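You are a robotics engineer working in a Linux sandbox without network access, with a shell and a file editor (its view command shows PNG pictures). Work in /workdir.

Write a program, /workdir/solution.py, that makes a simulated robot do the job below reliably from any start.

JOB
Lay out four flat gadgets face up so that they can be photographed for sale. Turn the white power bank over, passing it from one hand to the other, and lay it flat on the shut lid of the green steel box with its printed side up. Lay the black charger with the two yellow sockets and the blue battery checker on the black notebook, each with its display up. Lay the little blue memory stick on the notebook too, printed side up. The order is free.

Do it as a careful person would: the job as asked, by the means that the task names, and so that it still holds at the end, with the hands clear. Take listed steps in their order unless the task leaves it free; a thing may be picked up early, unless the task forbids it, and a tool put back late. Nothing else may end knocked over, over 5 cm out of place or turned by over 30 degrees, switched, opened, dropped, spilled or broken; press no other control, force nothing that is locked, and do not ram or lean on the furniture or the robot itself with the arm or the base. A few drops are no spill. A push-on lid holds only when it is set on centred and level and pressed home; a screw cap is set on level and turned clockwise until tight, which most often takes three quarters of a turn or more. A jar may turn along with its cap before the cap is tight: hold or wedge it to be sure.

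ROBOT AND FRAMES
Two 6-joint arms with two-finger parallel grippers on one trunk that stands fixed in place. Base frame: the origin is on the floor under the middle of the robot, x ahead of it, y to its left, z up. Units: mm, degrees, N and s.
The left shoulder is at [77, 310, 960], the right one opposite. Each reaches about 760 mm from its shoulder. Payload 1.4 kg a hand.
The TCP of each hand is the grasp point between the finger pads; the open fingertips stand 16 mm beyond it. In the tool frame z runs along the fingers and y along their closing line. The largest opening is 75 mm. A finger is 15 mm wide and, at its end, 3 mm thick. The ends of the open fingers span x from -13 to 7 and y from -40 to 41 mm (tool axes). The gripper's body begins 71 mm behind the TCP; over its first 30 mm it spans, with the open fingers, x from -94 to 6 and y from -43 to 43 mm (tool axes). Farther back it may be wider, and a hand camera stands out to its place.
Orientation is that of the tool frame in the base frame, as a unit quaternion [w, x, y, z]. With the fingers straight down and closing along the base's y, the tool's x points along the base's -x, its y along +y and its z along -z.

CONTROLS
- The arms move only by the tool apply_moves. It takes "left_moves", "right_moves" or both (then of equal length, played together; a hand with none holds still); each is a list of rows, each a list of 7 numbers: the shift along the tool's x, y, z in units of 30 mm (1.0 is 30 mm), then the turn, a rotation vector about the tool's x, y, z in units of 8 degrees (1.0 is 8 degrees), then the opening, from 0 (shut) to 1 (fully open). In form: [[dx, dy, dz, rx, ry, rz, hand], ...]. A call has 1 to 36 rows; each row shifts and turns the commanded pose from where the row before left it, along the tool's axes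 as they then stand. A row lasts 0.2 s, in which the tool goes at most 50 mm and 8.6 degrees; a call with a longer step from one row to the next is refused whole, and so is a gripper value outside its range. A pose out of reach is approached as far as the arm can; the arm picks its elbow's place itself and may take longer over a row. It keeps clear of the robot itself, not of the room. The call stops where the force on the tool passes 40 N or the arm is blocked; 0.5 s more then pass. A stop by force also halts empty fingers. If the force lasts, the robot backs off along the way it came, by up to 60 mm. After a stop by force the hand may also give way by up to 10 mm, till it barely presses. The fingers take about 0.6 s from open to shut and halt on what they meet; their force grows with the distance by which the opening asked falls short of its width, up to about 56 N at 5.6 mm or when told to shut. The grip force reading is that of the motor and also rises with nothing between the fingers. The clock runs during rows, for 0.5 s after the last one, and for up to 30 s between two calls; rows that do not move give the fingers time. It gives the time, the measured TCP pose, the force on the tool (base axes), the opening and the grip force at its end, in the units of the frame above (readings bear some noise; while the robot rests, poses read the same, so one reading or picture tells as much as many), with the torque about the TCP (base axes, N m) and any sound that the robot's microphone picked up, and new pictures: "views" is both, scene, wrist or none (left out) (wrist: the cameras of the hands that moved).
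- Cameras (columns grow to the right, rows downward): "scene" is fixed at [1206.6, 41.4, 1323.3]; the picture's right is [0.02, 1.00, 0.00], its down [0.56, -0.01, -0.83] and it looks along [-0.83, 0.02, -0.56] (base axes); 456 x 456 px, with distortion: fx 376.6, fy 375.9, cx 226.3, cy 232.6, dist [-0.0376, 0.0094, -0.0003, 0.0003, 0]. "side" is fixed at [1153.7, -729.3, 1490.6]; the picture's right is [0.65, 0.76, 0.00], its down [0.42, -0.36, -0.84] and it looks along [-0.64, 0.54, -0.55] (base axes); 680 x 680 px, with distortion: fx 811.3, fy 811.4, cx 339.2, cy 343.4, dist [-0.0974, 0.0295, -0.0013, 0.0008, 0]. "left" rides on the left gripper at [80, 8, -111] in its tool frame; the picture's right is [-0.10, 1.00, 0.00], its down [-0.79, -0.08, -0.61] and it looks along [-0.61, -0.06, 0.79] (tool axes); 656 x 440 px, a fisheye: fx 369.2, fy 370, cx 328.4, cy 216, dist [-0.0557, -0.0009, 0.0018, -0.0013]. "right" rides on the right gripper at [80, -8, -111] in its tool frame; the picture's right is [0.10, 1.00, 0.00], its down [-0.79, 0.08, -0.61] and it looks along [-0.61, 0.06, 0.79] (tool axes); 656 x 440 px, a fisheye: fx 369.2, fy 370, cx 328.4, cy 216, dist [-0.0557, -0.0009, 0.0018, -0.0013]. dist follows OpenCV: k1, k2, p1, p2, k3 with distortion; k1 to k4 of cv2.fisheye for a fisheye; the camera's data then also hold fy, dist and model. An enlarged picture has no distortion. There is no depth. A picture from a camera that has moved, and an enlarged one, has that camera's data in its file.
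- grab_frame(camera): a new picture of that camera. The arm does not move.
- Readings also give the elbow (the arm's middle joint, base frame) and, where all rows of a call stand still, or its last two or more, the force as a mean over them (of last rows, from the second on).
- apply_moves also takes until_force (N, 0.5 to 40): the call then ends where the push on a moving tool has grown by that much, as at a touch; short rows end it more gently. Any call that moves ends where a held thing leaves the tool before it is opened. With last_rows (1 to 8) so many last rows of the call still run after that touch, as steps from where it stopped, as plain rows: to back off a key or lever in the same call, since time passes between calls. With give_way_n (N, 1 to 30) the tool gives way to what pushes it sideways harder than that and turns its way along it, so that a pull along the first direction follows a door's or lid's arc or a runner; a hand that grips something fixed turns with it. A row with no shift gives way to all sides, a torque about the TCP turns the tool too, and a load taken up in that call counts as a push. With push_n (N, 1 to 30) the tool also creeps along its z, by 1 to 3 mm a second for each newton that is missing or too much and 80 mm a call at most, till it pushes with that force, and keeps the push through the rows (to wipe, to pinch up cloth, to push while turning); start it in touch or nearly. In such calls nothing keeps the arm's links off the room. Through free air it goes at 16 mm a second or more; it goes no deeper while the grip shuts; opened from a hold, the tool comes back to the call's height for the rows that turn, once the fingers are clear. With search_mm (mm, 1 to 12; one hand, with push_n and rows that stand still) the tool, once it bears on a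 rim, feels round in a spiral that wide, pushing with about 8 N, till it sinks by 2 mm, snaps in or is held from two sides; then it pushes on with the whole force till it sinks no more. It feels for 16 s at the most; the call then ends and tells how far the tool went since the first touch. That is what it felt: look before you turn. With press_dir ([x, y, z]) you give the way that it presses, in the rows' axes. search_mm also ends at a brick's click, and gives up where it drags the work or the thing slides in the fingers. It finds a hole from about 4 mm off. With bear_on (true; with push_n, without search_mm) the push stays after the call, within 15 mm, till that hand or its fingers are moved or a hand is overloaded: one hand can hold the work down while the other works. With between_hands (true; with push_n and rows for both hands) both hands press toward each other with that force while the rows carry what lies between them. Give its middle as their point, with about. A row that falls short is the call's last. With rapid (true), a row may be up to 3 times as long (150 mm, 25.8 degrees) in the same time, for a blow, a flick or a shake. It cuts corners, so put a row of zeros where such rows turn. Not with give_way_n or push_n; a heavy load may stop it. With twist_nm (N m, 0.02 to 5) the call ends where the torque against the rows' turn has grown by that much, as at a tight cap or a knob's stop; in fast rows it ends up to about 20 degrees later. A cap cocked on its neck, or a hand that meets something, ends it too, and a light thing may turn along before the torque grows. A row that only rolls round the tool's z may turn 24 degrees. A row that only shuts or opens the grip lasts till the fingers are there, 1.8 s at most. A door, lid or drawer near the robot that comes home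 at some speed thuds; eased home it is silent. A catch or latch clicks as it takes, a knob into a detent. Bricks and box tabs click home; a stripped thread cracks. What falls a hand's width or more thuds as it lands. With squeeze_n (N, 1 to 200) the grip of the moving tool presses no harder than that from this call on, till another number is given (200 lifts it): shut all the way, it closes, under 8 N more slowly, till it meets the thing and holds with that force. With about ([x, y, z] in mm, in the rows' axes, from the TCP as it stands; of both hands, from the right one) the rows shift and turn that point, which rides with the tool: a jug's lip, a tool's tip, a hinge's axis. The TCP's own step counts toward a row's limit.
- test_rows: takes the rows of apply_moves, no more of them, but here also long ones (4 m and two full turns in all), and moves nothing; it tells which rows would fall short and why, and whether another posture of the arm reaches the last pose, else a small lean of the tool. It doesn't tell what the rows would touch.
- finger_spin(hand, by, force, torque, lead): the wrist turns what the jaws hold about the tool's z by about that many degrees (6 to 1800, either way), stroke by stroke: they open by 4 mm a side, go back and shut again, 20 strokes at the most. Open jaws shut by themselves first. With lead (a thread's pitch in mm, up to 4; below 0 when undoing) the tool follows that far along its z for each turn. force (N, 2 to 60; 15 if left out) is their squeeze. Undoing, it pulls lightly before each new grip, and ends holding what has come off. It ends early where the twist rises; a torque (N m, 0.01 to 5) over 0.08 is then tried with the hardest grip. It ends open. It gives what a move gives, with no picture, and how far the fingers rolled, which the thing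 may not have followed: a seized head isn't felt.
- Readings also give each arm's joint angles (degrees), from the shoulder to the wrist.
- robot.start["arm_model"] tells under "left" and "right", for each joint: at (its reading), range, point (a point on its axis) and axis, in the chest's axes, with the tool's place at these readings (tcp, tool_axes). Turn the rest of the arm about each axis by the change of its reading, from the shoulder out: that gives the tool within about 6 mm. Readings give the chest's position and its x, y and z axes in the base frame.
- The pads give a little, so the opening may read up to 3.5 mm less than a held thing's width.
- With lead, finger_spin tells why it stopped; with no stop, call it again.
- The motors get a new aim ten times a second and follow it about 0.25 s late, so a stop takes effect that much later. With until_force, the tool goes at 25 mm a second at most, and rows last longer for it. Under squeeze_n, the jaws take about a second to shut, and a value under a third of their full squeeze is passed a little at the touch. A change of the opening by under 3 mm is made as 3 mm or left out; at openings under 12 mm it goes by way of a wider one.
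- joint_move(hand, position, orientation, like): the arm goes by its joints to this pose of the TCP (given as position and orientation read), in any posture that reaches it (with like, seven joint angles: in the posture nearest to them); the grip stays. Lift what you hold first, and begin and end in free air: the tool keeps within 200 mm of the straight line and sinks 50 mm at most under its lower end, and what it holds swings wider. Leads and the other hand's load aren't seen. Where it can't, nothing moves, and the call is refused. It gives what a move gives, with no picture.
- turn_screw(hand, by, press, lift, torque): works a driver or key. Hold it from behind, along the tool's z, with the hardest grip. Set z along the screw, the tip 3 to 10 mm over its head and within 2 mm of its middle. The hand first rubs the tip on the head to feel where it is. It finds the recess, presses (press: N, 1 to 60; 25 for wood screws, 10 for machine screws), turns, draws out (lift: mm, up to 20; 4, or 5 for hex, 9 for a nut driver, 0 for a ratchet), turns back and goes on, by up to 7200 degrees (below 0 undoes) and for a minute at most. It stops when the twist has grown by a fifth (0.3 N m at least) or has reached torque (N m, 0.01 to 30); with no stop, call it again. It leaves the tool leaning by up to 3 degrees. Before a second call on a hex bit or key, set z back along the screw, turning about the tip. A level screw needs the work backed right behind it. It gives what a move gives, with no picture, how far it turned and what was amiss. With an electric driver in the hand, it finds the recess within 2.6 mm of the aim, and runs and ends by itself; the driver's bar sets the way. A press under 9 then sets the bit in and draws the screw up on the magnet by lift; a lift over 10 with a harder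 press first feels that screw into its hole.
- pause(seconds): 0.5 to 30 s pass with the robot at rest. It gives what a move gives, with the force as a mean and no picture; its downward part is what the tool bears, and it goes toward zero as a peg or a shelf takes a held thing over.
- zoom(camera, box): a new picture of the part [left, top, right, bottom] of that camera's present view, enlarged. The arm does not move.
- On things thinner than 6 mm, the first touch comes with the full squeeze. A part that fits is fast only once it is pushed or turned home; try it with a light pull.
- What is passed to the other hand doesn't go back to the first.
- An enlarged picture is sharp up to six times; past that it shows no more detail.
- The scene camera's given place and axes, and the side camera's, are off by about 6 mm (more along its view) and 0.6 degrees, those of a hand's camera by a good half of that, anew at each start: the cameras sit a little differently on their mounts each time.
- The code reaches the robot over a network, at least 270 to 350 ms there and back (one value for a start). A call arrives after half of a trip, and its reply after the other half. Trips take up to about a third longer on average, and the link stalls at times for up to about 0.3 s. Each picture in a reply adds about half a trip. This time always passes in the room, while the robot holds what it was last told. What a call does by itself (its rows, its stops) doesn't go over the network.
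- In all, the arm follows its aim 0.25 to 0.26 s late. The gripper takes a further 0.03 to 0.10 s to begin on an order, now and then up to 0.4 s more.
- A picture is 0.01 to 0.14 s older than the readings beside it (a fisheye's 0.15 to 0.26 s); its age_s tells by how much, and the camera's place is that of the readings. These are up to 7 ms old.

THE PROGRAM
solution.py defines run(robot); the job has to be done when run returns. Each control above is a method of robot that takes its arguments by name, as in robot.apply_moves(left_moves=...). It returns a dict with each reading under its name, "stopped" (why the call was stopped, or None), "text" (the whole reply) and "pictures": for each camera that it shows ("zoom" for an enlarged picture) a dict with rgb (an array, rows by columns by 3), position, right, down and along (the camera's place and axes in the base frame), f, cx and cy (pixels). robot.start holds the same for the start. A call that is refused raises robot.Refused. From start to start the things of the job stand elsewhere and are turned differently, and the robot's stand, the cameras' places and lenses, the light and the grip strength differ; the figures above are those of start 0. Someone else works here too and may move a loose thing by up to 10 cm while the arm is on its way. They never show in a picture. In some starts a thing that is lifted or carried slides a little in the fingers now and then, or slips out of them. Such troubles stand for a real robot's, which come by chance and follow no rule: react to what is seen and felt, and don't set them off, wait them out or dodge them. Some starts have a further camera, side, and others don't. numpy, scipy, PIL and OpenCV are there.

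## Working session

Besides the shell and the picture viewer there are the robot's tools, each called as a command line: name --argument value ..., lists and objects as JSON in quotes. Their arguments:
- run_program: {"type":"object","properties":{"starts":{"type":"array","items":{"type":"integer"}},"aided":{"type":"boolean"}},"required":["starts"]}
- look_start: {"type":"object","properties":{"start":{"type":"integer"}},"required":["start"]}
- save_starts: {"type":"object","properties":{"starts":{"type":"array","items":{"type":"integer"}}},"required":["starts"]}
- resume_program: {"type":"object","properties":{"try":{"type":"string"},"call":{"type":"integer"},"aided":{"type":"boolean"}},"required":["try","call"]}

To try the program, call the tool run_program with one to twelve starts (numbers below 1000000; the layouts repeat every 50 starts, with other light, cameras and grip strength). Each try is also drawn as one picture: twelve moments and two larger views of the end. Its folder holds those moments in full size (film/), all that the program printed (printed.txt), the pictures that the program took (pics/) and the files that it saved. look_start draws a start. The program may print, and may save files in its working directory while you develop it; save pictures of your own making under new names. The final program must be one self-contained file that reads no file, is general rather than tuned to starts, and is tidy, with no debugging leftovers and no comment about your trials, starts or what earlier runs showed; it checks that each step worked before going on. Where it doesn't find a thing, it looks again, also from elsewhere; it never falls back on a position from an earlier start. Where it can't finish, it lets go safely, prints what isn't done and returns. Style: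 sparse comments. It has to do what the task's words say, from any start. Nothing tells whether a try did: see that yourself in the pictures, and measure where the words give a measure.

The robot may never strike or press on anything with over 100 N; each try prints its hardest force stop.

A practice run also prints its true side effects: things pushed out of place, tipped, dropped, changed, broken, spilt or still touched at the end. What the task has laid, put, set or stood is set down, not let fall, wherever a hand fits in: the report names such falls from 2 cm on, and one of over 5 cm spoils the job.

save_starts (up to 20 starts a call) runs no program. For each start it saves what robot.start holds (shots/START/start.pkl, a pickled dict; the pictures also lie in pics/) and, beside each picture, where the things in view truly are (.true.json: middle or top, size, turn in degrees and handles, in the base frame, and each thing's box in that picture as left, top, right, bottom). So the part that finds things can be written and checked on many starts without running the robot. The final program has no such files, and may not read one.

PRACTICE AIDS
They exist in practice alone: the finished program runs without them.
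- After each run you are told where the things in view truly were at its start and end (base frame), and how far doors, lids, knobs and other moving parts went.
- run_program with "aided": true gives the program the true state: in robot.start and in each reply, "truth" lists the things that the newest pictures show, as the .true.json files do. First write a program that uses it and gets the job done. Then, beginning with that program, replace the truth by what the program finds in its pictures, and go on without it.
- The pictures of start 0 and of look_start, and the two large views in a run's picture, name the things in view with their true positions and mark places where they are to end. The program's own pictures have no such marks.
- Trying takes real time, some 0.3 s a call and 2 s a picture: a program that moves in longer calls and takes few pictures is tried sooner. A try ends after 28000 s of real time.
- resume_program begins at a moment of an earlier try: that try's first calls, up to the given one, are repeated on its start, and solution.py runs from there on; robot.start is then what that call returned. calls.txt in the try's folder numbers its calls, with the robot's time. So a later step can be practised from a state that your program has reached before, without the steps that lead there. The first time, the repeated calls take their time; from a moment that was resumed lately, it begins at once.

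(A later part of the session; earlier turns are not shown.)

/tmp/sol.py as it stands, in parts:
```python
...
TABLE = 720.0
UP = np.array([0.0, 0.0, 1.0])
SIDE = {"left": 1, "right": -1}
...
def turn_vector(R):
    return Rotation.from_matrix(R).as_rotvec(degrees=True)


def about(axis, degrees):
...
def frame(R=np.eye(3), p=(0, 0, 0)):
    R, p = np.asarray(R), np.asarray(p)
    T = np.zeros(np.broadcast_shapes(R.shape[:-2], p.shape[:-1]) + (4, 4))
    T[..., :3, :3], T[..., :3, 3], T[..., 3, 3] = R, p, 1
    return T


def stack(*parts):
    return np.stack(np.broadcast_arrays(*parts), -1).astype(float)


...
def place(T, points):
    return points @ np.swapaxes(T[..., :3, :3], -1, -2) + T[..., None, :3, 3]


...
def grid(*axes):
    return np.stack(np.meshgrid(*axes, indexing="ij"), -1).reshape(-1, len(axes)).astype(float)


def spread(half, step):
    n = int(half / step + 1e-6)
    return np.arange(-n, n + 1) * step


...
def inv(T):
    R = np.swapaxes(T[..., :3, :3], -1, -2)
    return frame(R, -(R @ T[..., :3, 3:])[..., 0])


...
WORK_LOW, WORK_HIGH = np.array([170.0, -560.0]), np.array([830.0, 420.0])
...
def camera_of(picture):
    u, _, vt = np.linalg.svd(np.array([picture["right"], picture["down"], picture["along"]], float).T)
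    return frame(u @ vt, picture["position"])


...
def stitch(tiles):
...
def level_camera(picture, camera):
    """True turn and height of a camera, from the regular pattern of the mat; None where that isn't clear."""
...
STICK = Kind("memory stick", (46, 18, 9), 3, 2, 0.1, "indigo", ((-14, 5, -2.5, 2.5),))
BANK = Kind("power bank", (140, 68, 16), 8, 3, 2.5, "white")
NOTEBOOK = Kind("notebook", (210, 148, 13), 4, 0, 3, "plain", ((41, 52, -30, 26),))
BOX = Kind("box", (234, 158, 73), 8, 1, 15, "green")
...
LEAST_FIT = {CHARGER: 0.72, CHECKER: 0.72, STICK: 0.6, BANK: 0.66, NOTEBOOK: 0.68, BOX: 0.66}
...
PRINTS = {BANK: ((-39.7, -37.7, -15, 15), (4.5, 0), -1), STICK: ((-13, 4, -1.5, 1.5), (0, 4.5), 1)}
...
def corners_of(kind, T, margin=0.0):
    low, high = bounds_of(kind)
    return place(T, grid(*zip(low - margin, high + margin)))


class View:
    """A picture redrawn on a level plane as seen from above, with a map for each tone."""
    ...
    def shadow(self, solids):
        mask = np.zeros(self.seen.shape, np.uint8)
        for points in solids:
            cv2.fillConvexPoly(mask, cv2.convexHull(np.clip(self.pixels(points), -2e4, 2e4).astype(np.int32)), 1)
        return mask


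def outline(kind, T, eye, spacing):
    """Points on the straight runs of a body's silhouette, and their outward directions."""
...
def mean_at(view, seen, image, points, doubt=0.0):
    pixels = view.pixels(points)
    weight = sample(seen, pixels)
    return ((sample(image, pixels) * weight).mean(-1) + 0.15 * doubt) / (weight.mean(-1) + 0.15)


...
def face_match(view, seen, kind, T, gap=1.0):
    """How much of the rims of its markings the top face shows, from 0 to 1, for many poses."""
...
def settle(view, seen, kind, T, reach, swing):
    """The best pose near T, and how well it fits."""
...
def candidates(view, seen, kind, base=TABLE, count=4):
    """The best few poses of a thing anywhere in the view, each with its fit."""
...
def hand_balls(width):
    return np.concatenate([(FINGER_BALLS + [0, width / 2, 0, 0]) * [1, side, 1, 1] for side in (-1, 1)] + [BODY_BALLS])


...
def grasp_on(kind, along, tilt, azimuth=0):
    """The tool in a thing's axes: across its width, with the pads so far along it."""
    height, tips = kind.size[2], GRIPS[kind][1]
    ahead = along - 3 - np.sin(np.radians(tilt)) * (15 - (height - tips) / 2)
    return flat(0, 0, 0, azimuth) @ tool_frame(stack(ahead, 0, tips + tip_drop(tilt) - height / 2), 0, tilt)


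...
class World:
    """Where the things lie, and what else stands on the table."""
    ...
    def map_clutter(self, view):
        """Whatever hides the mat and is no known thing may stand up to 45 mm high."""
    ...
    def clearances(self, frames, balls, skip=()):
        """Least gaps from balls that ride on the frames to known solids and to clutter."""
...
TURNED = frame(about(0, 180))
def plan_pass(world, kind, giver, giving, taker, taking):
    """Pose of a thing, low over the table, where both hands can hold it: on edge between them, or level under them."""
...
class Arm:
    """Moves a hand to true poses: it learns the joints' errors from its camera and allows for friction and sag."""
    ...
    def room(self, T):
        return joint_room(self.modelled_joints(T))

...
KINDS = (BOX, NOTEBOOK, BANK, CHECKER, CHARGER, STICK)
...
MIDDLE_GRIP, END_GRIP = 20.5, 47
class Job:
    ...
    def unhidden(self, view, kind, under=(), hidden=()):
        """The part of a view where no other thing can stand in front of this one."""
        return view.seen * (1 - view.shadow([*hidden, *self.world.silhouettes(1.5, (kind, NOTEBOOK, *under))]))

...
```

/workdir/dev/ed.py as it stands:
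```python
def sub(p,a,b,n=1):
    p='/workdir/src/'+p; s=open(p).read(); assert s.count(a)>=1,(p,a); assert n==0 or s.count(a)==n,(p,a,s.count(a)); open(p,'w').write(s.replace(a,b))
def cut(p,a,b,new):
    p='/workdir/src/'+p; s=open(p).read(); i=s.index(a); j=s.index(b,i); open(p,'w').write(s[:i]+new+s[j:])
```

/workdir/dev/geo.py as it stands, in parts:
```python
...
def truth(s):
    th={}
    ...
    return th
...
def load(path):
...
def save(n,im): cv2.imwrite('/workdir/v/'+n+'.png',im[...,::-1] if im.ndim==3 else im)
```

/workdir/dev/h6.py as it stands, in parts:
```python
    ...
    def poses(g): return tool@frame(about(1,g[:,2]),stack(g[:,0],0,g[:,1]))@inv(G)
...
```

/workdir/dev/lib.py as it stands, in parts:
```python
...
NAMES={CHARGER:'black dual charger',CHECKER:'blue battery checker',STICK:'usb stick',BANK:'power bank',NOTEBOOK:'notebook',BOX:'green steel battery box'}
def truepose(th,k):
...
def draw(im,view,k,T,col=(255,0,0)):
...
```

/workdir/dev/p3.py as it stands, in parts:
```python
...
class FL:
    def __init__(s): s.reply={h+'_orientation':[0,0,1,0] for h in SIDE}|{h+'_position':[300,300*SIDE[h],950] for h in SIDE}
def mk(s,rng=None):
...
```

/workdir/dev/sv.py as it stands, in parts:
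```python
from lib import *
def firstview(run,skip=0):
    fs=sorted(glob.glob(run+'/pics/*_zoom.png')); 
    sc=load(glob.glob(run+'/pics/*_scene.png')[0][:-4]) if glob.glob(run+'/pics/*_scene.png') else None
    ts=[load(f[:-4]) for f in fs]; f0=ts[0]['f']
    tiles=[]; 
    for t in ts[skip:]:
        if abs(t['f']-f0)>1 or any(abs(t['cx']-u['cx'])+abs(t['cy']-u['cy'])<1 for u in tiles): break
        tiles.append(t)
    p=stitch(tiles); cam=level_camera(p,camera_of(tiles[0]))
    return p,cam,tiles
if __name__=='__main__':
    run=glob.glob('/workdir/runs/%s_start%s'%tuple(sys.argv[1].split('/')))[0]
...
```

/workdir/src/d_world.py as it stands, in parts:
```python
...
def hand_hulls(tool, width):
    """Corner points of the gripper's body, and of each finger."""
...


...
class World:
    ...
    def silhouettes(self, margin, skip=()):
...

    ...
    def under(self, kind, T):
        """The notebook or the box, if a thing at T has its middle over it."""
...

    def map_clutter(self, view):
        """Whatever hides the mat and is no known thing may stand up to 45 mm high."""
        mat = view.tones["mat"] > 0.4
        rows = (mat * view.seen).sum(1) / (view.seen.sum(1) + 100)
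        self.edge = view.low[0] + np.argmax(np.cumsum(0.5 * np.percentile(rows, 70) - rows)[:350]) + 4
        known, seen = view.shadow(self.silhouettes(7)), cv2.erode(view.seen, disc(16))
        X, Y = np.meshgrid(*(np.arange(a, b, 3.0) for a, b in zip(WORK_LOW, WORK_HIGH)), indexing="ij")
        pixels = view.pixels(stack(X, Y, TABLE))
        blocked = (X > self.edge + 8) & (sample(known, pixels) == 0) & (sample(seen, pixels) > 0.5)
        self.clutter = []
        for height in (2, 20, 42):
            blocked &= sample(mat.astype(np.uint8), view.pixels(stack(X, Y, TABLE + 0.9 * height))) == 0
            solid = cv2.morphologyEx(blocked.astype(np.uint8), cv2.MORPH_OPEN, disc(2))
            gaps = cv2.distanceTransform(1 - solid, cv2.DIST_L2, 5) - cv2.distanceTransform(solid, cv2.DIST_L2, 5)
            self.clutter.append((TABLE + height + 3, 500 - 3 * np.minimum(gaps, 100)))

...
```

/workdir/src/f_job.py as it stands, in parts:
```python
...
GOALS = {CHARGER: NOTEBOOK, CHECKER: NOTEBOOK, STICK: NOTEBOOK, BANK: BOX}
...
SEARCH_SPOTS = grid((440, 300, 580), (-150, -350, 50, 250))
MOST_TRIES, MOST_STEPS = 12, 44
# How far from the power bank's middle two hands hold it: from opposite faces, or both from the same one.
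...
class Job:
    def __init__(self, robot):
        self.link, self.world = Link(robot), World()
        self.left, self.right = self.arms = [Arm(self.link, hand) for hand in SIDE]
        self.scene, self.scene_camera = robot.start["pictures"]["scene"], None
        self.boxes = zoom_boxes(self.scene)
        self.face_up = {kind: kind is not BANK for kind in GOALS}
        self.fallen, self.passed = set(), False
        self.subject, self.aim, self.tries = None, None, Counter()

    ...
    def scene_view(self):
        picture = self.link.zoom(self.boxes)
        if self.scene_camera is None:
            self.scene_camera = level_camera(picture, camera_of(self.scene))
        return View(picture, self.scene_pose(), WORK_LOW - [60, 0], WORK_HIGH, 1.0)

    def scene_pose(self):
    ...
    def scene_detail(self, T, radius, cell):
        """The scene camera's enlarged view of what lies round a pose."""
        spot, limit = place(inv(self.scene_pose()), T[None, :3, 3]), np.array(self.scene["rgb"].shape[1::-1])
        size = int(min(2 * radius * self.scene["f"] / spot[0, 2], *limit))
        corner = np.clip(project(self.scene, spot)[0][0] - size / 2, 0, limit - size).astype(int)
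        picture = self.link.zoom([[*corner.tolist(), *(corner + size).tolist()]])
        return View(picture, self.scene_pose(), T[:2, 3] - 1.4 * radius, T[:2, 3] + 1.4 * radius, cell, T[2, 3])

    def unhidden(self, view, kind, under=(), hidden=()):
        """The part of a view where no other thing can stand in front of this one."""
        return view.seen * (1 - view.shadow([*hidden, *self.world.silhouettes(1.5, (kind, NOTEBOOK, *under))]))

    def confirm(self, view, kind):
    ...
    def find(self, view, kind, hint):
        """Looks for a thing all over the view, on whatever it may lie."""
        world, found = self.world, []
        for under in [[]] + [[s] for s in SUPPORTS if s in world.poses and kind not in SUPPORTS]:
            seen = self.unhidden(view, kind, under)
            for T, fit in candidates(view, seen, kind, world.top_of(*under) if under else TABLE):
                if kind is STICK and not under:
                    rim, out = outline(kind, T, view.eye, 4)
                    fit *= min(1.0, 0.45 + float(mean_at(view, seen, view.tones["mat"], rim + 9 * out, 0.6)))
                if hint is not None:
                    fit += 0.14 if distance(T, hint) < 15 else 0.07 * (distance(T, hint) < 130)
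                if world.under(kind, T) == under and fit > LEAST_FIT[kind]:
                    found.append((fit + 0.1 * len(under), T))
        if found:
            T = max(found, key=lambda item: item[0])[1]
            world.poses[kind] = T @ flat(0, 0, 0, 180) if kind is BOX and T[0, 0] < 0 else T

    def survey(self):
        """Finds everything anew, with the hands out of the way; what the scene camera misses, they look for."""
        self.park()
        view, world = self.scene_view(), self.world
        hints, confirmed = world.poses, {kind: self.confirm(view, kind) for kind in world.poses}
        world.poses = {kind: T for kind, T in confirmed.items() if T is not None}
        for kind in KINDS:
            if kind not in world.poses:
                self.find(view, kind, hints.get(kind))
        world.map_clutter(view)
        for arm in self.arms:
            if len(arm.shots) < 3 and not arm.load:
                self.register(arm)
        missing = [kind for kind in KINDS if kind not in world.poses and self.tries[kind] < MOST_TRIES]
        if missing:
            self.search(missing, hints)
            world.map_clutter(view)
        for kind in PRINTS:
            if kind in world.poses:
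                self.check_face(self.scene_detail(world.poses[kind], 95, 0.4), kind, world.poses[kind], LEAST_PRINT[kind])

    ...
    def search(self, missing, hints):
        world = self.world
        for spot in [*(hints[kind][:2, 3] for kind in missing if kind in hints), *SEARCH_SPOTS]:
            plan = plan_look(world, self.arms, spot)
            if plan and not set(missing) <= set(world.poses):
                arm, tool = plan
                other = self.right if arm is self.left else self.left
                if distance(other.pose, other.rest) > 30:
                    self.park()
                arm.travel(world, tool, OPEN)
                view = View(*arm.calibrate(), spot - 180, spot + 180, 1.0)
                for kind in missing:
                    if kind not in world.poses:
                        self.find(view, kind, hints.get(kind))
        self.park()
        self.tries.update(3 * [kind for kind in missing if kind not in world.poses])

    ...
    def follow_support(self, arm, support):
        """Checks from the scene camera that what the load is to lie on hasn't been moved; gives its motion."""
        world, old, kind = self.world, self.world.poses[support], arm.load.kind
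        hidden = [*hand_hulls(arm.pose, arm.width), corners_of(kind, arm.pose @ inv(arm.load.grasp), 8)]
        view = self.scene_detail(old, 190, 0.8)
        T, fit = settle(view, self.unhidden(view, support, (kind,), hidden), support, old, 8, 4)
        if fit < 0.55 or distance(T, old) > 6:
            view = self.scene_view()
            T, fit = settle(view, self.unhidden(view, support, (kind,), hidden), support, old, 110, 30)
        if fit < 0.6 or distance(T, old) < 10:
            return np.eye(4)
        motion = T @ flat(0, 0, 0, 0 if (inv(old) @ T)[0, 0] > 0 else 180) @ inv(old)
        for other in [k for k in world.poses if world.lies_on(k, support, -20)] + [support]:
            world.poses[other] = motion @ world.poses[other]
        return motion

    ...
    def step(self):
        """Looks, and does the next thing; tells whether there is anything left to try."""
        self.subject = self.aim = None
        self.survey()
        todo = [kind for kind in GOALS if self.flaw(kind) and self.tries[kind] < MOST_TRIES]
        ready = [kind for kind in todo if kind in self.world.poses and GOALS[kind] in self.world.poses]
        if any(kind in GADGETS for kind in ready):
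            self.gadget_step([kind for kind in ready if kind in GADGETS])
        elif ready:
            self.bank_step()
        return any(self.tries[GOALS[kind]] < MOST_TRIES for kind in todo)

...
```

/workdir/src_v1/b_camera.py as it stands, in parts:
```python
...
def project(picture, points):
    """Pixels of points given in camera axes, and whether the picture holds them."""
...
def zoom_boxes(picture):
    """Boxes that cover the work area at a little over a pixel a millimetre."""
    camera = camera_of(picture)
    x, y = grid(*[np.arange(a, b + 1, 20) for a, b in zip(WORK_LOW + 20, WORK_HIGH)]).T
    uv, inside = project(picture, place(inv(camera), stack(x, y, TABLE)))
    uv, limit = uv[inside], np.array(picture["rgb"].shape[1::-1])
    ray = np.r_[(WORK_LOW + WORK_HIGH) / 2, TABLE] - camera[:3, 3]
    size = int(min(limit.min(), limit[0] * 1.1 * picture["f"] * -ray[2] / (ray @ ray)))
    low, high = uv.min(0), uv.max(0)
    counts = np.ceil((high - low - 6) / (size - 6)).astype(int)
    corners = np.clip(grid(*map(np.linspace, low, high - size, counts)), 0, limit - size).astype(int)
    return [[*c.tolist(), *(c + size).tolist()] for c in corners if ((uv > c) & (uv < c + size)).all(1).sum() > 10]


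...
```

View /workdir/v/a.png

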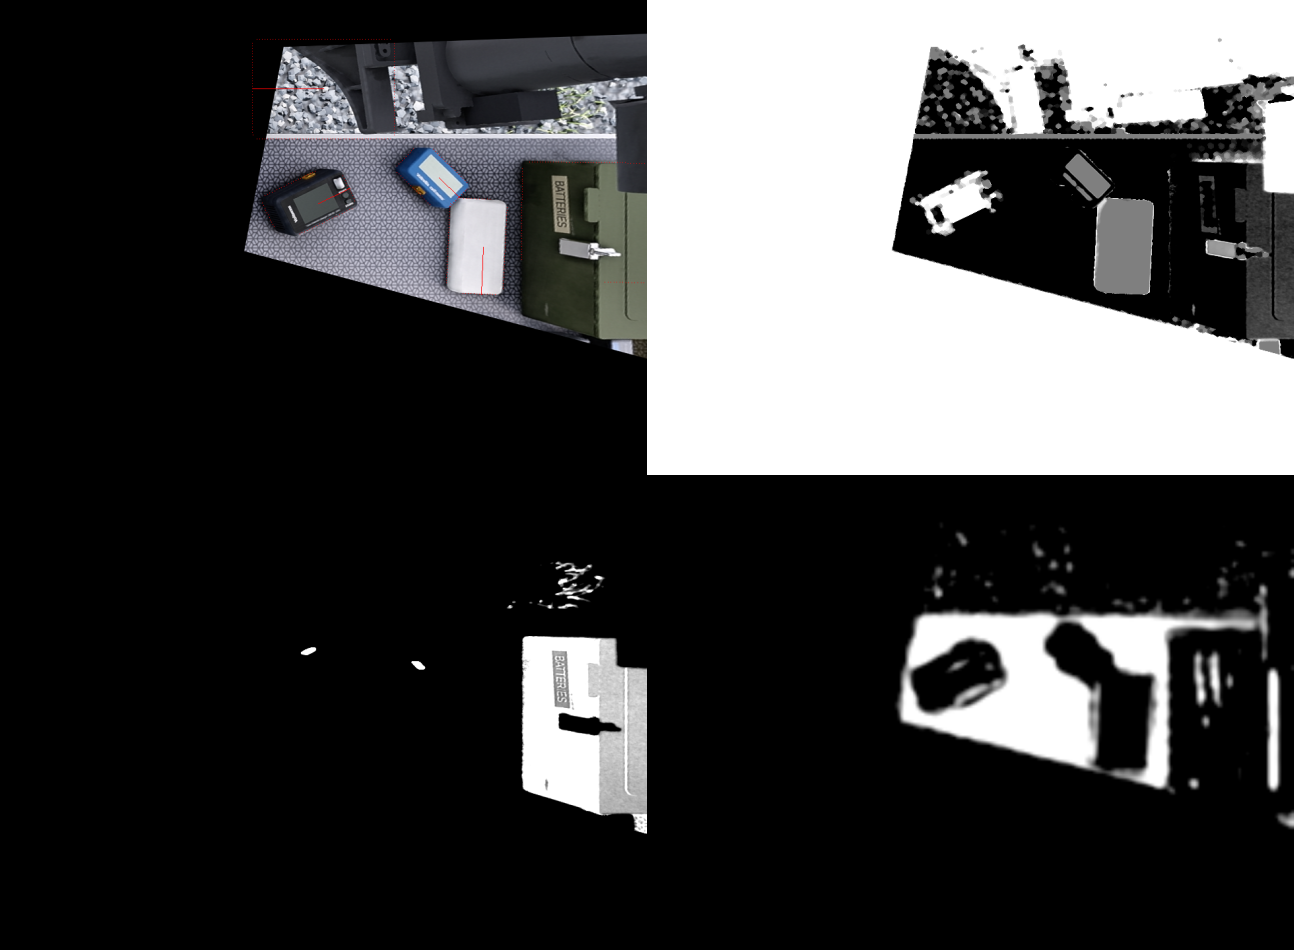

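```bash
cd /workdir/dev && ls ../runs/022_start173/pics | grep png | head -14 | tr '\n' ' ' && python3 - <<'EOF'
s=open('sv.py').read()
a=s.index('def firstview'); b=s.index("if __name__")
s=s[:a]+'''def firstview(run):
    tiles=[]
    for f in sorted(glob.glob(run+'/pics/*.png')):
        if 'zoom' in f: tiles.append(load(f[:-4]))
        elif tiles: break
    p=stitch(tiles); cam=level_camera(p,camera_of(tiles[0]))
    return p,cam,tiles
'''+s[b:]
open('sv.py','w').write(s)
EOF
python3 sv.py 022/173
```

```text
000_left.png 000_right.png 000_scene.png 000_side.png 003_zoom.png 005_zoom.png 006_zoom.png 007_zoom.png 008_zoom.png 009_zoom.png 010_left.png 012_right.png 014_right.png 017_right.png 6 True
box [(array([470., 216.]), 179, 0.53), (array([435., 347.]), 89, 0.52), (array([534., 327.]), 73, 0.42)]
notebook [(array([669., -64.]), 0, 0.66), (array([197., 131.]), -172, 0.33), (array([190., -11.]), 37, 0.3)]
power bank [(array([480., 151.]), -3, 0.96), (array([512., 149.]), -2, 0.55), (array([448., 152.]), -2, 0.53)]
checker [(array([378.,  83.]), 46, 1.11), (array([644., 218.]), 1, 0.3), (array([254., 340.]), 98, 0.25)]
charger [(array([ 413., -110.]), 116, 1.15), (array([639., 260.]), -1, 0.49), (array([413., 230.]), 0, 0.36)]
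memory stick [(array([ 452., -275.]), -105, 0.93), (array([ 453., -270.]), -105, 0.87), (array([ 456., -260.]), 75, 0.58)]
```

View /workdir/v/a.png

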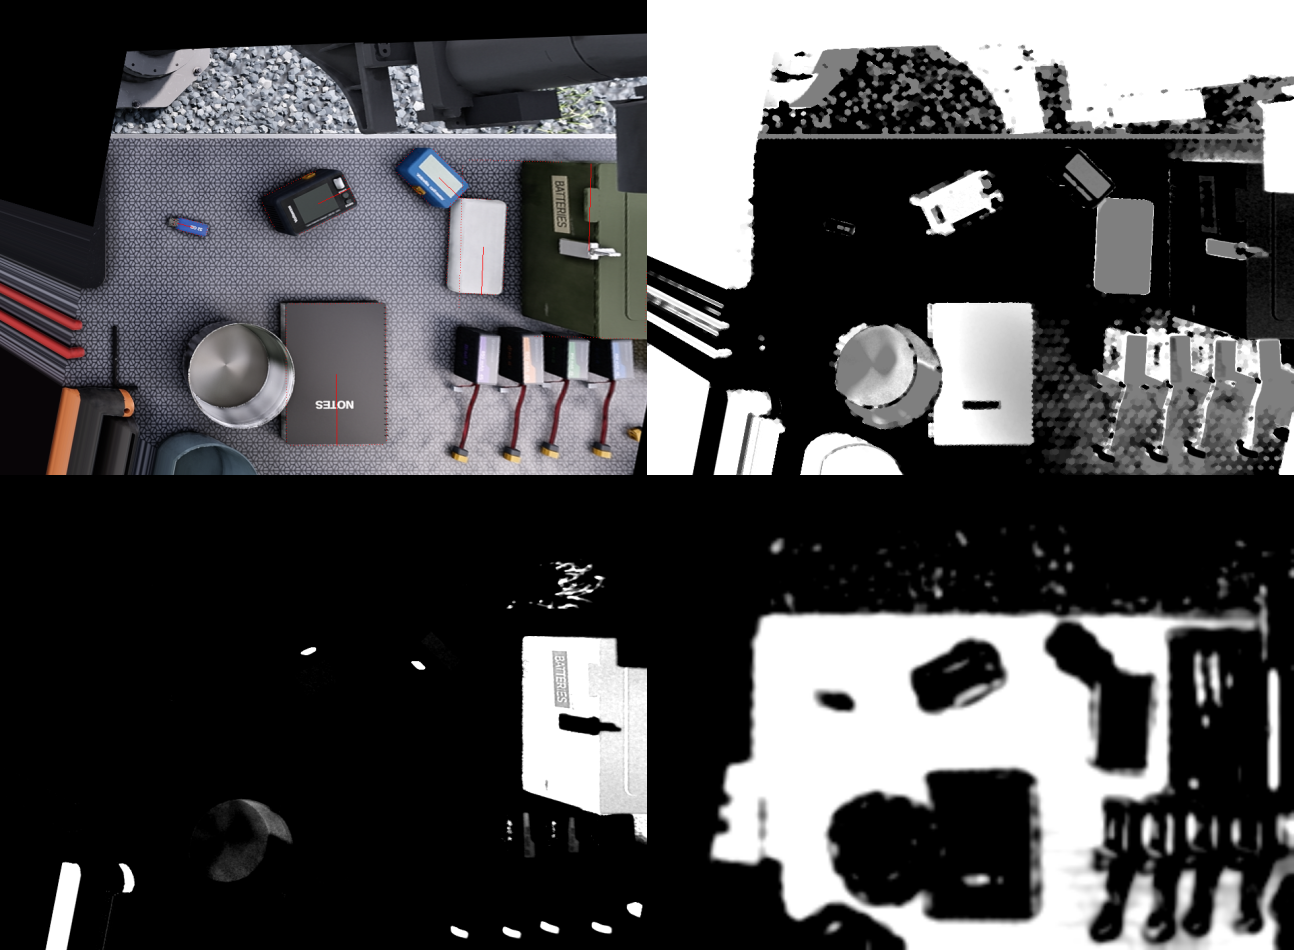

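```bash
cd /workdir/dev && nproc && cat > st.py <<'EOF'
from sv import *
import re
from multiprocessing import Pool
def cached(run):
    f='/tmp/fv_'+os.path.basename(run)+'.pkl'
    if not os.path.exists(f):
        p,cam,t=firstview(run); pickle.dump((p,cam if cam is not None else camera_of(t[0]),cam is not None),open(f,'wb'))
    return pickle.load(open(f,'rb'))
def runs():
    d={}
    for r in sorted(glob.glob('/workdir/runs/0[12]*')+glob.glob('/workdir/runs/0[3-9]*')):
        if os.path.exists(r+'/log.txt') and int(os.path.basename(r)[:3])>=12: d[int(r.split('start')[1])]=r
    return d
def tp(s,k):
    th=truth(s%50)
    return truepose(th,k) if NAMES[k] in th else None
def one(a):
    s,run=a; p,cam,ok=cached(run); v=View(p,cam,WORK_LOW-[60,0],WORK_HIGH+[0,150],1.0); out={}
    for k in KINDS:
        G=tp(s,k)
        if G is None: continue
        c=candidates(v,v.seen,k); good=[f for T,f in c if np.linalg.norm((T-G)[:2,3])<25]; bad=[(f,T[:2,3].round()) for T,f in c if np.linalg.norm((T-G)[:2,3])>max(40,k.size[0]*.6)]
        out[k.name]=(max(good+[0]),)+max(bad+[(0,0)],key=lambda b:b[0])
    return s,cam[:3,3],ok,out
if __name__=='__main__':
    cv2.setNumThreads(1)
    R=Pool(4).map(one,runs().items()); print(len(R),'unlevelled',[r[0] for r in R if not r[2]])
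    for k in KINDS:
        L=[(r[3][k.name],r[0]) for r in R if k.name in r[3]]
        print(k.name,'true low:',' '.join('%d:%.2f/%.2f'%(s,o[0],o[1]) for o,s in sorted(L,key=lambda x:x[0][0])[:9]))
        print('   false high:',' '.join('%d:%.2f%s'%(s,o[1],o[2]) for o,s in sorted(L,key=lambda x:-x[0][1])[:6]))
    print(' '.join('%d(%.0f,%.0f,%.0f)'%(r[0],*r[1]) for r in R if abs(r[1][1])>350))
EOF
time python3 st.py
```

```text
2
64 unlevelled []
box true low: 173:0.00/0.00 176:0.84/0.00 159:0.85/0.00 156:0.85/0.00 157:0.85/0.00 106:0.88/0.26 102:0.89/0.00 162:0.89/0.33 117:0.89/0.25
   false high: 151:0.42[259. 309.] 73:0.41[619. 298.] 158:0.40[262. 206.] 170:0.33[242. 206.] 155:0.33[217. 177.] 162:0.33[573. 390.]
notebook true low: 173:0.67/0.35 159:0.87/0.53 176:0.89/0.28 126:0.91/0.39 127:0.92/0.46 164:0.92/0.71 123:0.92/0.62 107:0.93/0.34 161:0.95/0.45
   false high: 153:0.72[ 381. -492.] 164:0.71[ 377. -536.] 115:0.70[ 332. -491.] 124:0.69[ 377. -491.] 118:0.69[ 334. -542.] 165:0.68[ 336. -491.]
power bank true low: 115:0.61/0.45 165:0.65/0.40 126:0.72/0.46 171:0.74/0.69 102:0.74/0.67 117:0.76/0.58 127:0.76/0.46 156:0.77/0.47 65:0.81/0.75
   false high: 177:0.78[187. 387.] 65:0.75[180. 130.] 170:0.71[232. 403.] 116:0.70[188. 392.] 171:0.69[ 417. -522.] 102:0.67[ 375. -516.]
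checker true low: 107:1.00/0.28 153:1.07/0.24 122:1.08/0.26 125:1.08/0.27 163:1.08/0.32 159:1.09/0.32 73:1.09/0.36 103:1.09/0.34 175:1.09/0.28
   false high: 26:0.38[ 335. -504.] 171:0.37[505.  -0.] 73:0.36[ 340. -506.] 101:0.36[ 288. -502.] 116:0.35[534. 337.] 124:0.35[ 677. -515.]
charger true low: 101:0.87/0.53 126:0.91/0.60 156:0.92/0.45 73:0.97/0.48 76:1.00/0.55 175:1.03/0.54 106:1.05/0.57 158:1.08/0.58 108:1.09/0.45
   false high: 152:0.69[ 809. -117.] 51:0.69[559. 170.] 26:0.68[620. 161.] 153:0.68[578. 158.] 128:0.68[569. 200.] 112:0.68[523. 188.]
memory stick true low: 76:0.68/0.00 156:0.77/0.00 102:0.78/0.00 174:0.87/0.00 115:0.90/0.24 165:0.90/0.00 114:0.92/0.00 155:0.93/0.00 100:0.93/0.56
   false high: 100:0.56[644. 281.] 154:0.51[579.  90.] 164:0.48[581. 297.] 101:0.45[577. 126.] 110:0.41[536. 131.] 26:0.41[626. 350.]
26(1207,-598,1681) 51(939,-404,1541) 100(714,-362,1622) 102(770,519,1414) 123(815,-470,1526) 107(663,-655,1352) 124(1289,-391,1583) 126(937,610,1328) 127(757,540,1520) 152(711,-496,1564) 156(770,666,1483) 159(709,-712,1356) 158(1101,-423,1365) 164(883,-372,1438) 165(839,-388,1500) 166(671,-496,1625) 169(1041,-528,1717) 171(750,657,1516) 173(318,-699,1370) 176(566,-844,1755)
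real	1m50.116s
user	3m33.282s
sys	0m2.676s
```

```bash
cd /workdir/dev && cat > t11.py <<'EOF'
from st import *
p,cam,ok=cached('/workdir/runs/022_start173'); v=View(p,cam,WORK_LOW-[60,0],WORK_HIGH+[0,250],1.0); im=v.rgb.copy(); G=tp(173,BOX); draw(im,v,BOX,G); print(settle(v,v.seen,BOX,G,10,5)[1])
sc=cv2.cvtColor(cv2.imread('/workdir/runs/022_start173/pics/000_scene.png'),cv2.COLOR_BGR2RGB); print(sc.shape)
save('a',np.hstack([im[:,560:],cv2.resize(sc,(int(sc.shape[1]*720/sc.shape[0]),720))]))
from p3 import mk
w,arms=mk(0); w.poses={BOX:w.poses[BOX]}; w.edge=270
for tilt in (10,20,27,34,40,45):
    g=TURNED@grasp_on(BANK,-MIDDLE_GRIP,tilt); M=plan_pass(w,BANK,arms[1],g,arms[0],grasp_on(BANK,MIDDLE_GRIP,25)); print(tilt,M[:3,3],turn_vector(M[:3,:3]),arms[1].room(M@g),arms[0].room(M@grasp_on(BANK,MIDDLE_GRIP,25)))
EOF
python3 t11.py
```

```text
0.703396737575531
(456, 456, 3)
10 [400.  20. 930.] [-89.44  11.77  11.77] 13.589246814191839 17.119718749531003
20 [400. -20. 890.] [-87.75  23.51  23.51] 13.02837918634691 12.182838984024116
27 [ 440. -100.  890.] [-89.44  11.77  11.77] 12.703312723038536 18.659669214536862
34 [ 400. -140.  910.] [-89.44  11.77  11.77] 13.354291586047623 17.537060980207613
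40 [ 440. -100.  810.] [-81.49  14.68  33.23] 14.823460528147407 11.790991852582309
45 [ 440. -100.  810.] [-81.49  14.68  33.23] 14.311076824048001 11.790991852582309
```

View /workdir/v/a.png

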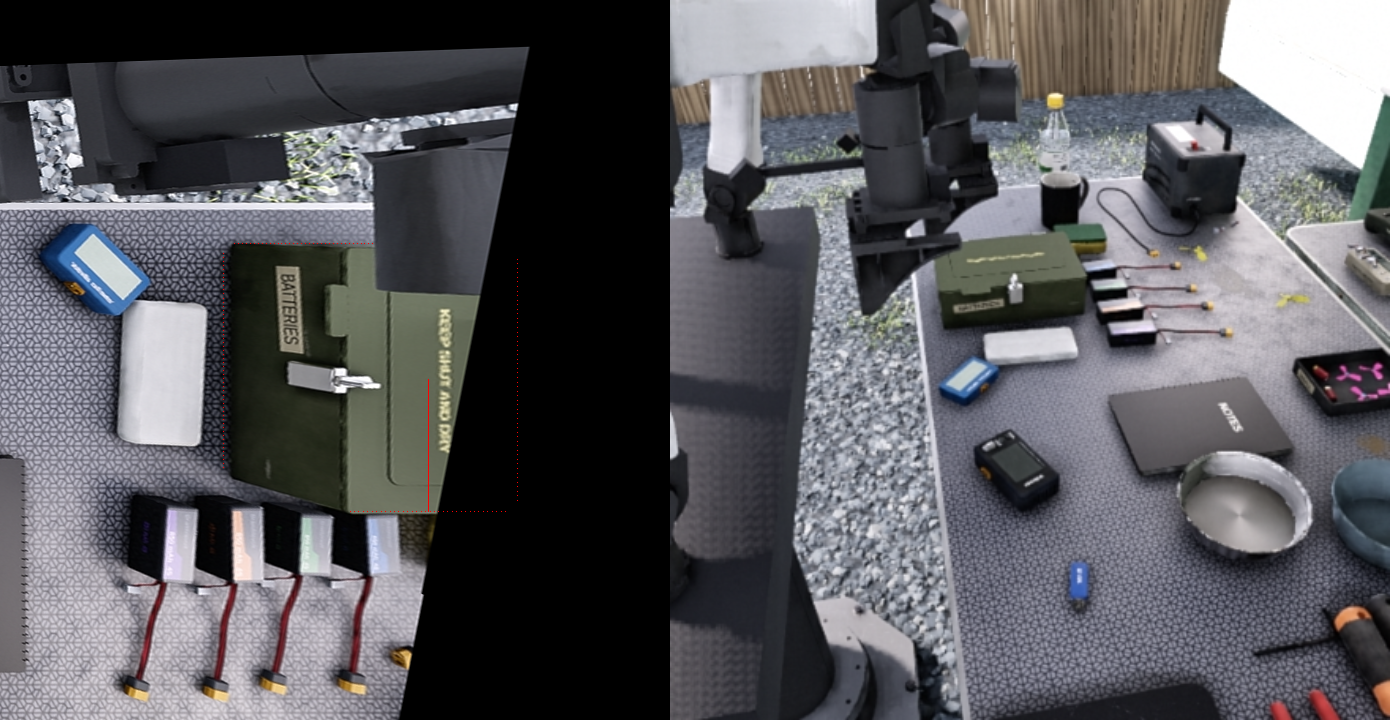

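```bash
cd /workdir/dev && cat > t12.py <<'EOF'
from p3 import *
w,arms=mk(0); w.poses={BOX:w.poses[BOX]}; w.edge=270
x,y,z,yaw,pitch,roll=grid(np.arange(320,521,40),np.arange(-140,61,40),np.arange(770,951,20),spread(30,15),spread(60,15),spread(30,10)).T
poses=frame(about(2,yaw)@about(1,pitch)@about(0,roll)@about(0,-90),stack(x,y,z))
for lt in (25,35):
  tk=grasp_on(BANK,MIDDLE_GRIP,lt); rl=np.minimum(arms[0].room(poses@tk),arms[0].room(poses@tk@frame(p=-80*UP)))
  for tilt in (10,20,27,34,40):
    g=TURNED@grasp_on(BANK,-MIDDLE_GRIP,tilt); r=np.minimum(rl,np.minimum(arms[1].room(poses@g),arms[1].room(poses@g@frame(p=-80*UP))))
    ok=np.where(r>11)[0]; P=poses[ok]
    c=np.min([w.clearances(P@G@frame(p=-b*UP),hand_balls(75),(BANK,))[0] for G in (g,tk) for b in (0,80)],0); low=corners_of(BANK,P)[...,2].min(-1)-TABLE
    ok=ok[(c>25)&(low>20)]; low=low[(c>25)&(low>20)]
    o=ok[np.lexsort((-r[ok],z[ok]))][:3]
    print(lt,tilt,' | '.join('x%.0f y%.0f z%.0f yaw%.0f p%.0f r%.0f room%.0f'%(x[i],y[i],z[i],yaw[i],pitch[i],roll[i],r[i]) for i in o))
EOF
python3 t12.py
```

```text
25 10 x520 y-100 z890 yaw-15 p15 r0 room14 | x520 y60 z910 yaw0 p15 r0 room17 | x480 y60 z910 yaw0 p15 r0 room17
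25 20 x520 y-140 z830 yaw-15 p30 r0 room13 | x480 y-140 z850 yaw-15 p30 r0 room15 | x520 y-140 z850 yaw-15 p30 r0 room14
25 27 x520 y-140 z830 yaw-15 p30 r0 room13 | x520 y-140 z830 yaw-15 p45 r0 room11 | x480 y-140 z850 yaw-15 p30 r0 room16
25 34 x520 y-140 z810 yaw0 p30 r10 room11 | x520 y-140 z830 yaw-15 p30 r0 room13 | x520 y-140 z830 yaw-15 p45 r0 room12
25 40 x480 y-100 z810 yaw15 p30 r10 room13 | x520 y-140 z810 yaw0 p30 r10 room13 | x520 y-140 z810 yaw15 p30 r10 room12
35 10 x520 y-140 z830 yaw-30 p30 r-10 room12 | x520 y-140 z850 yaw-30 p30 r-10 room12 | x520 y-100 z870 yaw-30 p30 r-10 room14
35 20 x520 y-140 z830 yaw-15 p30 r0 room15 | x480 y-140 z830 yaw-15 p30 r0 room12 | x520 y-140 z830 yaw-30 p30 r-10 room12
35 27 x520 y-140 z830 yaw-15 p30 r0 room16 | x480 y-140 z830 yaw-15 p30 r0 room13 | x520 y-140 z830 yaw-30 p30 r-10 room12
35 34 x480 y-60 z810 yaw15 p30 r10 room14 | x520 y-100 z810 yaw15 p30 r10 room12 | x520 y-140 z810 yaw0 p30 r10 room11
35 40 x480 y-60 z810 yaw15 p30 r10 room14 | x520 y-100 z810 yaw15 p30 r10 room14 | x520 y-140 z810 yaw0 p30 r10 room13
```

```bash
cd /workdir/dev && cat > t13.py <<'EOF'
from st import *
def one(a):
    s,run=a; p,cam,ok=cached(run); v=View(p,cam,WORK_LOW-[60,0],WORK_HIGH+[0,150],1.0); out=[]
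    j=Job.__new__(Job); j.world=w=World(); w.map_clutter(v)
    c=candidates(v,v.seen,BOX); w.poses[BOX]=c[0][0]
    for k in (NOTEBOOK,BANK):
        G=tp(s,k); seen=j.unhidden(v,k)
        if G is None: continue
        for T,f in candidates(v,seen,k):
            d=np.linalg.norm((T-G)[:2,3])
            if 25<d<k.size[0]*.6 or f<.45: continue
            rim,o=outline(k,T,v.eye,4)
            out.append((k.name,s,d<25,f,float(mean_at(v,seen,v.tones['mat'],rim+9*o,0.6)),float(face_match(v,seen,k,T,2.5)) if k.marks else 0,T[0,3]-w.edge,T[:2,3].round()))
    return out
if __name__=='__main__':
    cv2.setNumThreads(1)
    R=sum(Pool(2).map(one,runs().items()),[]); pickle.dump(R,open('/tmp/t13.pkl','wb'))
    for k in (NOTEBOOK,BANK):
        for good in (True,False):
            L=[r for r in R if r[0]==k.name and r[2]==good and r[6]>0]
            print(k.name,good,len(L),'mat',np.percentile([r[4] for r in L],[0,5,50,95,100]),'face',np.percentile([r[5] for r in L],[0,5,50,95,100]))
            for r in sorted(L,key=lambda r:r[3]*(1 if good else -1))[:7]: print('   %d fit %.2f mat %.2f face %.2f %s'%(r[1],r[3],r[4],r[5],r[7]))
EOF
time python3 t13.py
```

```text
notebook True 64 mat [0.47 0.56 0.7  0.83 0.91] face [1.04 1.08 1.14 1.17 1.18]
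   173 fit 0.67 mat 0.47 face 1.04 [669. -64.]
   159 fit 0.87 mat 0.72 face 1.09 [553. -85.]
   176 fit 0.89 mat 0.81 face 1.13 [676. -31.]
   126 fit 0.91 mat 0.58 face 1.06 [682. -25.]
   127 fit 0.92 mat 0.75 face 1.09 [ 601. -147.]
   164 fit 0.92 mat 0.68 face 1.18 [ 535. -119.]
   123 fit 0.92 mat 0.73 face 1.14 [668. -76.]
notebook False 34 mat [0.43 0.5  0.63 0.73 0.77] face [-0.08 -0.06  0.01  0.16  0.19]
   153 fit 0.72 mat 0.73 face 0.04 [ 381. -492.]
   164 fit 0.71 mat 0.71 face 0.13 [ 377. -536.]
   115 fit 0.70 mat 0.77 face -0.06 [ 332. -491.]
   124 fit 0.69 mat 0.53 face 0.17 [ 377. -491.]
   118 fit 0.69 mat 0.71 face -0.03 [ 334. -542.]
   165 fit 0.68 mat 0.68 face 0.05 [ 336. -491.]
   109 fit 0.68 mat 0.72 face -0.00 [ 383. -542.]
power bank True 82 mat [0.56 0.63 0.82 0.92 0.94] face [0. 0. 0. 0. 0.]
   158 fit 0.53 mat 0.70 face 0.00 [451.  45.]
   163 fit 0.57 mat 0.74 face 0.00 [407. 138.]
   167 fit 0.58 mat 0.56 face 0.00 [453. 113.]
   160 fit 0.60 mat 0.78 face 0.00 [356. 139.]
   168 fit 0.60 mat 0.68 face 0.00 [399.  90.]
   105 fit 0.60 mat 0.79 face 0.00 [358.  45.]
   153 fit 0.60 mat 0.81 face 0.00 [405. 142.]
power bank False 15 mat [0.25 0.26 0.34 0.49 0.49] face [0. 0. 0. 0. 0.]
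   171 fit 0.69 mat 0.48 face 0.00 [ 417. -522.]
   102 fit 0.67 mat 0.49 face 0.00 [ 375. -516.]
   168 fit 0.59 mat 0.34 face 0.00 [ 355. -520.]
   117 fit 0.58 mat 0.29 face 0.00 [ 660. -293.]
   171 fit 0.54 mat 0.25 face 0.00 [ 607. -290.]
   157 fit 0.51 mat 0.28 face 0.00 [ 608. -340.]
   129 fit 0.51 mat 0.37 face 0.00 [ 644. -272.]
real	0m20.905s
user	0m39.697s
sys	0m0.690s
```

```bash
cd /workdir/dev && python3 - <<'EOF'
from ed import *
sub('b_camera.py','''    x, y = grid(*[np.arange(a, b + 1, 20) for a, b in zip(WORK_LOW + 20, WORK_HIGH)]).T
    uv, inside = project(picture, place(inv(camera), stack(x, y, TABLE)))
''','''    x, y = grid(*[np.arange(a, b + 1, 20) for a, b in zip(WORK_LOW + 20, WORK_HIGH)]).T
    tops = grid(np.arange(260, 600, 20), np.arange(100, 400, 20), (TABLE + 75,))
    uv, inside = project(picture, place(inv(camera), np.r_[stack(x, y, TABLE), tops]))
''')
sub('d_world.py','''    def map_clutter(self, view):
        """Whatever hides the mat and is no known thing may stand up to 45 mm high."""
        mat = view.tones["mat"] > 0.4
        rows = (mat * view.seen).sum(1) / (view.seen.sum(1) + 100)
        self.edge = view.low[0] + np.argmax(np.cumsum(0.5 * np.percentile(rows, 70) - rows)[:350]) + 4
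''','''    def find_edge(self, view):
        rows = ((view.tones["mat"] > 0.4) * view.seen).sum(1) / (view.seen.sum(1) + 100)
        self.edge = view.low[0] + np.argmax(np.cumsum(0.5 * np.percentile(rows, 70) - rows)[:350]) + 4

    def map_clutter(self, view):
        """Whatever hides the mat and is no known thing may stand up to 45 mm high."""
        mat = view.tones["mat"] > 0.4
''')
sub('f_job.py','''        return View(picture, self.scene_pose(), WORK_LOW - [60, 0], WORK_HIGH, 1.0)
''','''        return self.without_hands(View(picture, self.scene_pose(), WORK_LOW - [60, 0], WORK_HIGH + [0, 140], 1.0))
''')
sub('f_job.py','''        return View(picture, self.scene_pose(), T[:2, 3] - 1.4 * radius, T[:2, 3] + 1.4 * radius, cell, T[2, 3])

    def unhidden(self, view, kind, under=(), hidden=()):
        """The part of a view where no other thing can stand in front of this one."""
        return view.seen * (1 - view.shadow([*hidden, *self.world.silhouettes(1.5, (kind, NOTEBOOK, *under))]))
''','''        low, high = T[:2, 3] - 1.4 * radius, T[:2, 3] + 1.4 * radius
        return self.without_hands(View(picture, self.scene_pose(), low, high, cell, T[2, 3]))

    def without_hands(self, view):
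        for arm in self.arms:
            load = [corners_of(arm.load.kind, arm.pose @ inv(arm.load.grasp), 8)] if arm.load else []
            view.seen *= 1 - view.shadow(hand_hulls(arm.pose, arm.width) + load)
        return view

    def unhidden(self, view, kind, under=()):
        """The part of a view where no other thing can stand in front of this one."""
        return view.seen * (1 - view.shadow(self.world.silhouettes(1.5, (kind, NOTEBOOK, *under))))
''')
sub('f_job.py','''        hidden = [*hand_hulls(arm.pose, arm.width), corners_of(kind, arm.pose @ inv(arm.load.grasp), 8)]
''','')
sub('f_job.py','(kind,), hidden), support','(kind,)), support',2)
sub('f_job.py','''                if kind is STICK and not under:
                    rim, out = outline(kind, T, view.eye, 4)
                    fit *= min(1.0, 0.45 + float(mean_at(view, seen, view.tones["mat"], rim + 9 * out, 0.6)))
''','''                if kind in PRINTS and not under:
                    rim, out = outline(kind, T, view.eye, 4)
                    fit *= min(1.0, 0.3 + 1.2 * float(mean_at(view, seen, view.tones["mat"], rim + 9 * out, 0.6)))
                if kind is NOTEBOOK:
                    fit += 0.12 * face_match(view, seen, kind, T, 2.5)
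''')
sub('f_job.py','''                if world.under(kind, T) == under and fit > LEAST_FIT[kind]:
''','''                if world.under(kind, T) == under and T[0, 3] > world.edge and fit > least:
''')
sub('f_job.py','''        world, found = self.world, []
        for under''','''        world, found = self.world, []
        least = LEAST_FIT[kind] * (1 - 0.07 * self.misses[kind])
        for under''')
sub('f_job.py','''        view, world = self.scene_view(), self.world
        hints''','''        view, world = self.scene_view(), self.world
        world.find_edge(view)
        hints''')
sub('f_job.py','''        missing = [kind for kind in KINDS if kind not in world.poses and self.tries[kind] < MOST_TRIES]''','''        missing = [kind for kind in KINDS if kind not in world.poses and self.misses[kind] < MOST_MISSES]''')
sub('f_job.py','''        self.tries.update(3 * [kind for kind in missing if kind not in world.poses])''','''        self.misses.update(kind for kind in missing if kind not in world.poses)''')
sub('f_job.py','''        self.subject, self.aim, self.tries = None, None, Counter()''','''        self.subject, self.aim, self.tries, self.misses = None, None, Counter(), Counter()''')
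sub('f_job.py','MOST_TRIES, MOST_STEPS = 12, 44','MOST_TRIES, MOST_MISSES, MOST_STEPS = 12, 3, 44')
sub('f_job.py','''        return any(self.tries[GOALS[kind]] < MOST_TRIES for kind in todo)''','''        return bool(ready) or any(max(self.misses[kind], self.misses[GOALS[kind]]) < MOST_MISSES for kind in todo)''')
EOF
cat > t14.py <<'EOF'
from st import *
from p3 import FL
def job(run):
    p,cam,ok=cached(run); j=Job.__new__(Job); j.world=World(); j.misses=Counter(); j.fallen=set()
    l=FL(); l.reply.update(left_grip_width=75,right_grip_width=75); j.arms=[Arm(l,h) for h in SIDE]
    for a in j.arms: l.reply[a.hand+'_position']=list(a.rest[:3,3]); x,y,z,w=Rotation.from_matrix(a.rest[:3,:3]).as_quat(); l.reply[a.hand+'_orientation']=[w,x,y,z]
    return j,j.without_hands(View(p,cam,WORK_LOW-[60,0],WORK_HIGH+[0,140],1.0))
def one(a):
    s,run=a; j,v=job(run); j.world.find_edge(v); out=[]
    for k in KINDS:
        j.find(v,k,None); G=tp(s,k)
        if k not in j.world.poses: out.append(k.name+' MISSING')
        elif G is not None and np.linalg.norm((j.world.poses[k]-G)[:2,3])>22: out.append('%s off %s'%(k.name,(j.world.poses[k]-G)[:2,3]))
    return s,out
if __name__=='__main__':
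    cv2.setNumThreads(1)
    print([r for r in Pool(2).map(one,runs().items()) if r[1]])
    j,v=job('/workdir/runs/022_start173'); save('a',(v.rgb*(0.4+0.6*v.seen[...,None])).astype(np.uint8))
EOF
./mk.sh; time python3 t14.py
```

```text
1889 solution.py
[(115, ['power bank MISSING']), (165, ['power bank MISSING']), (173, ['box MISSING'])]
real	3m5.952s
user	6m7.853s
sys	0m0.629s
```

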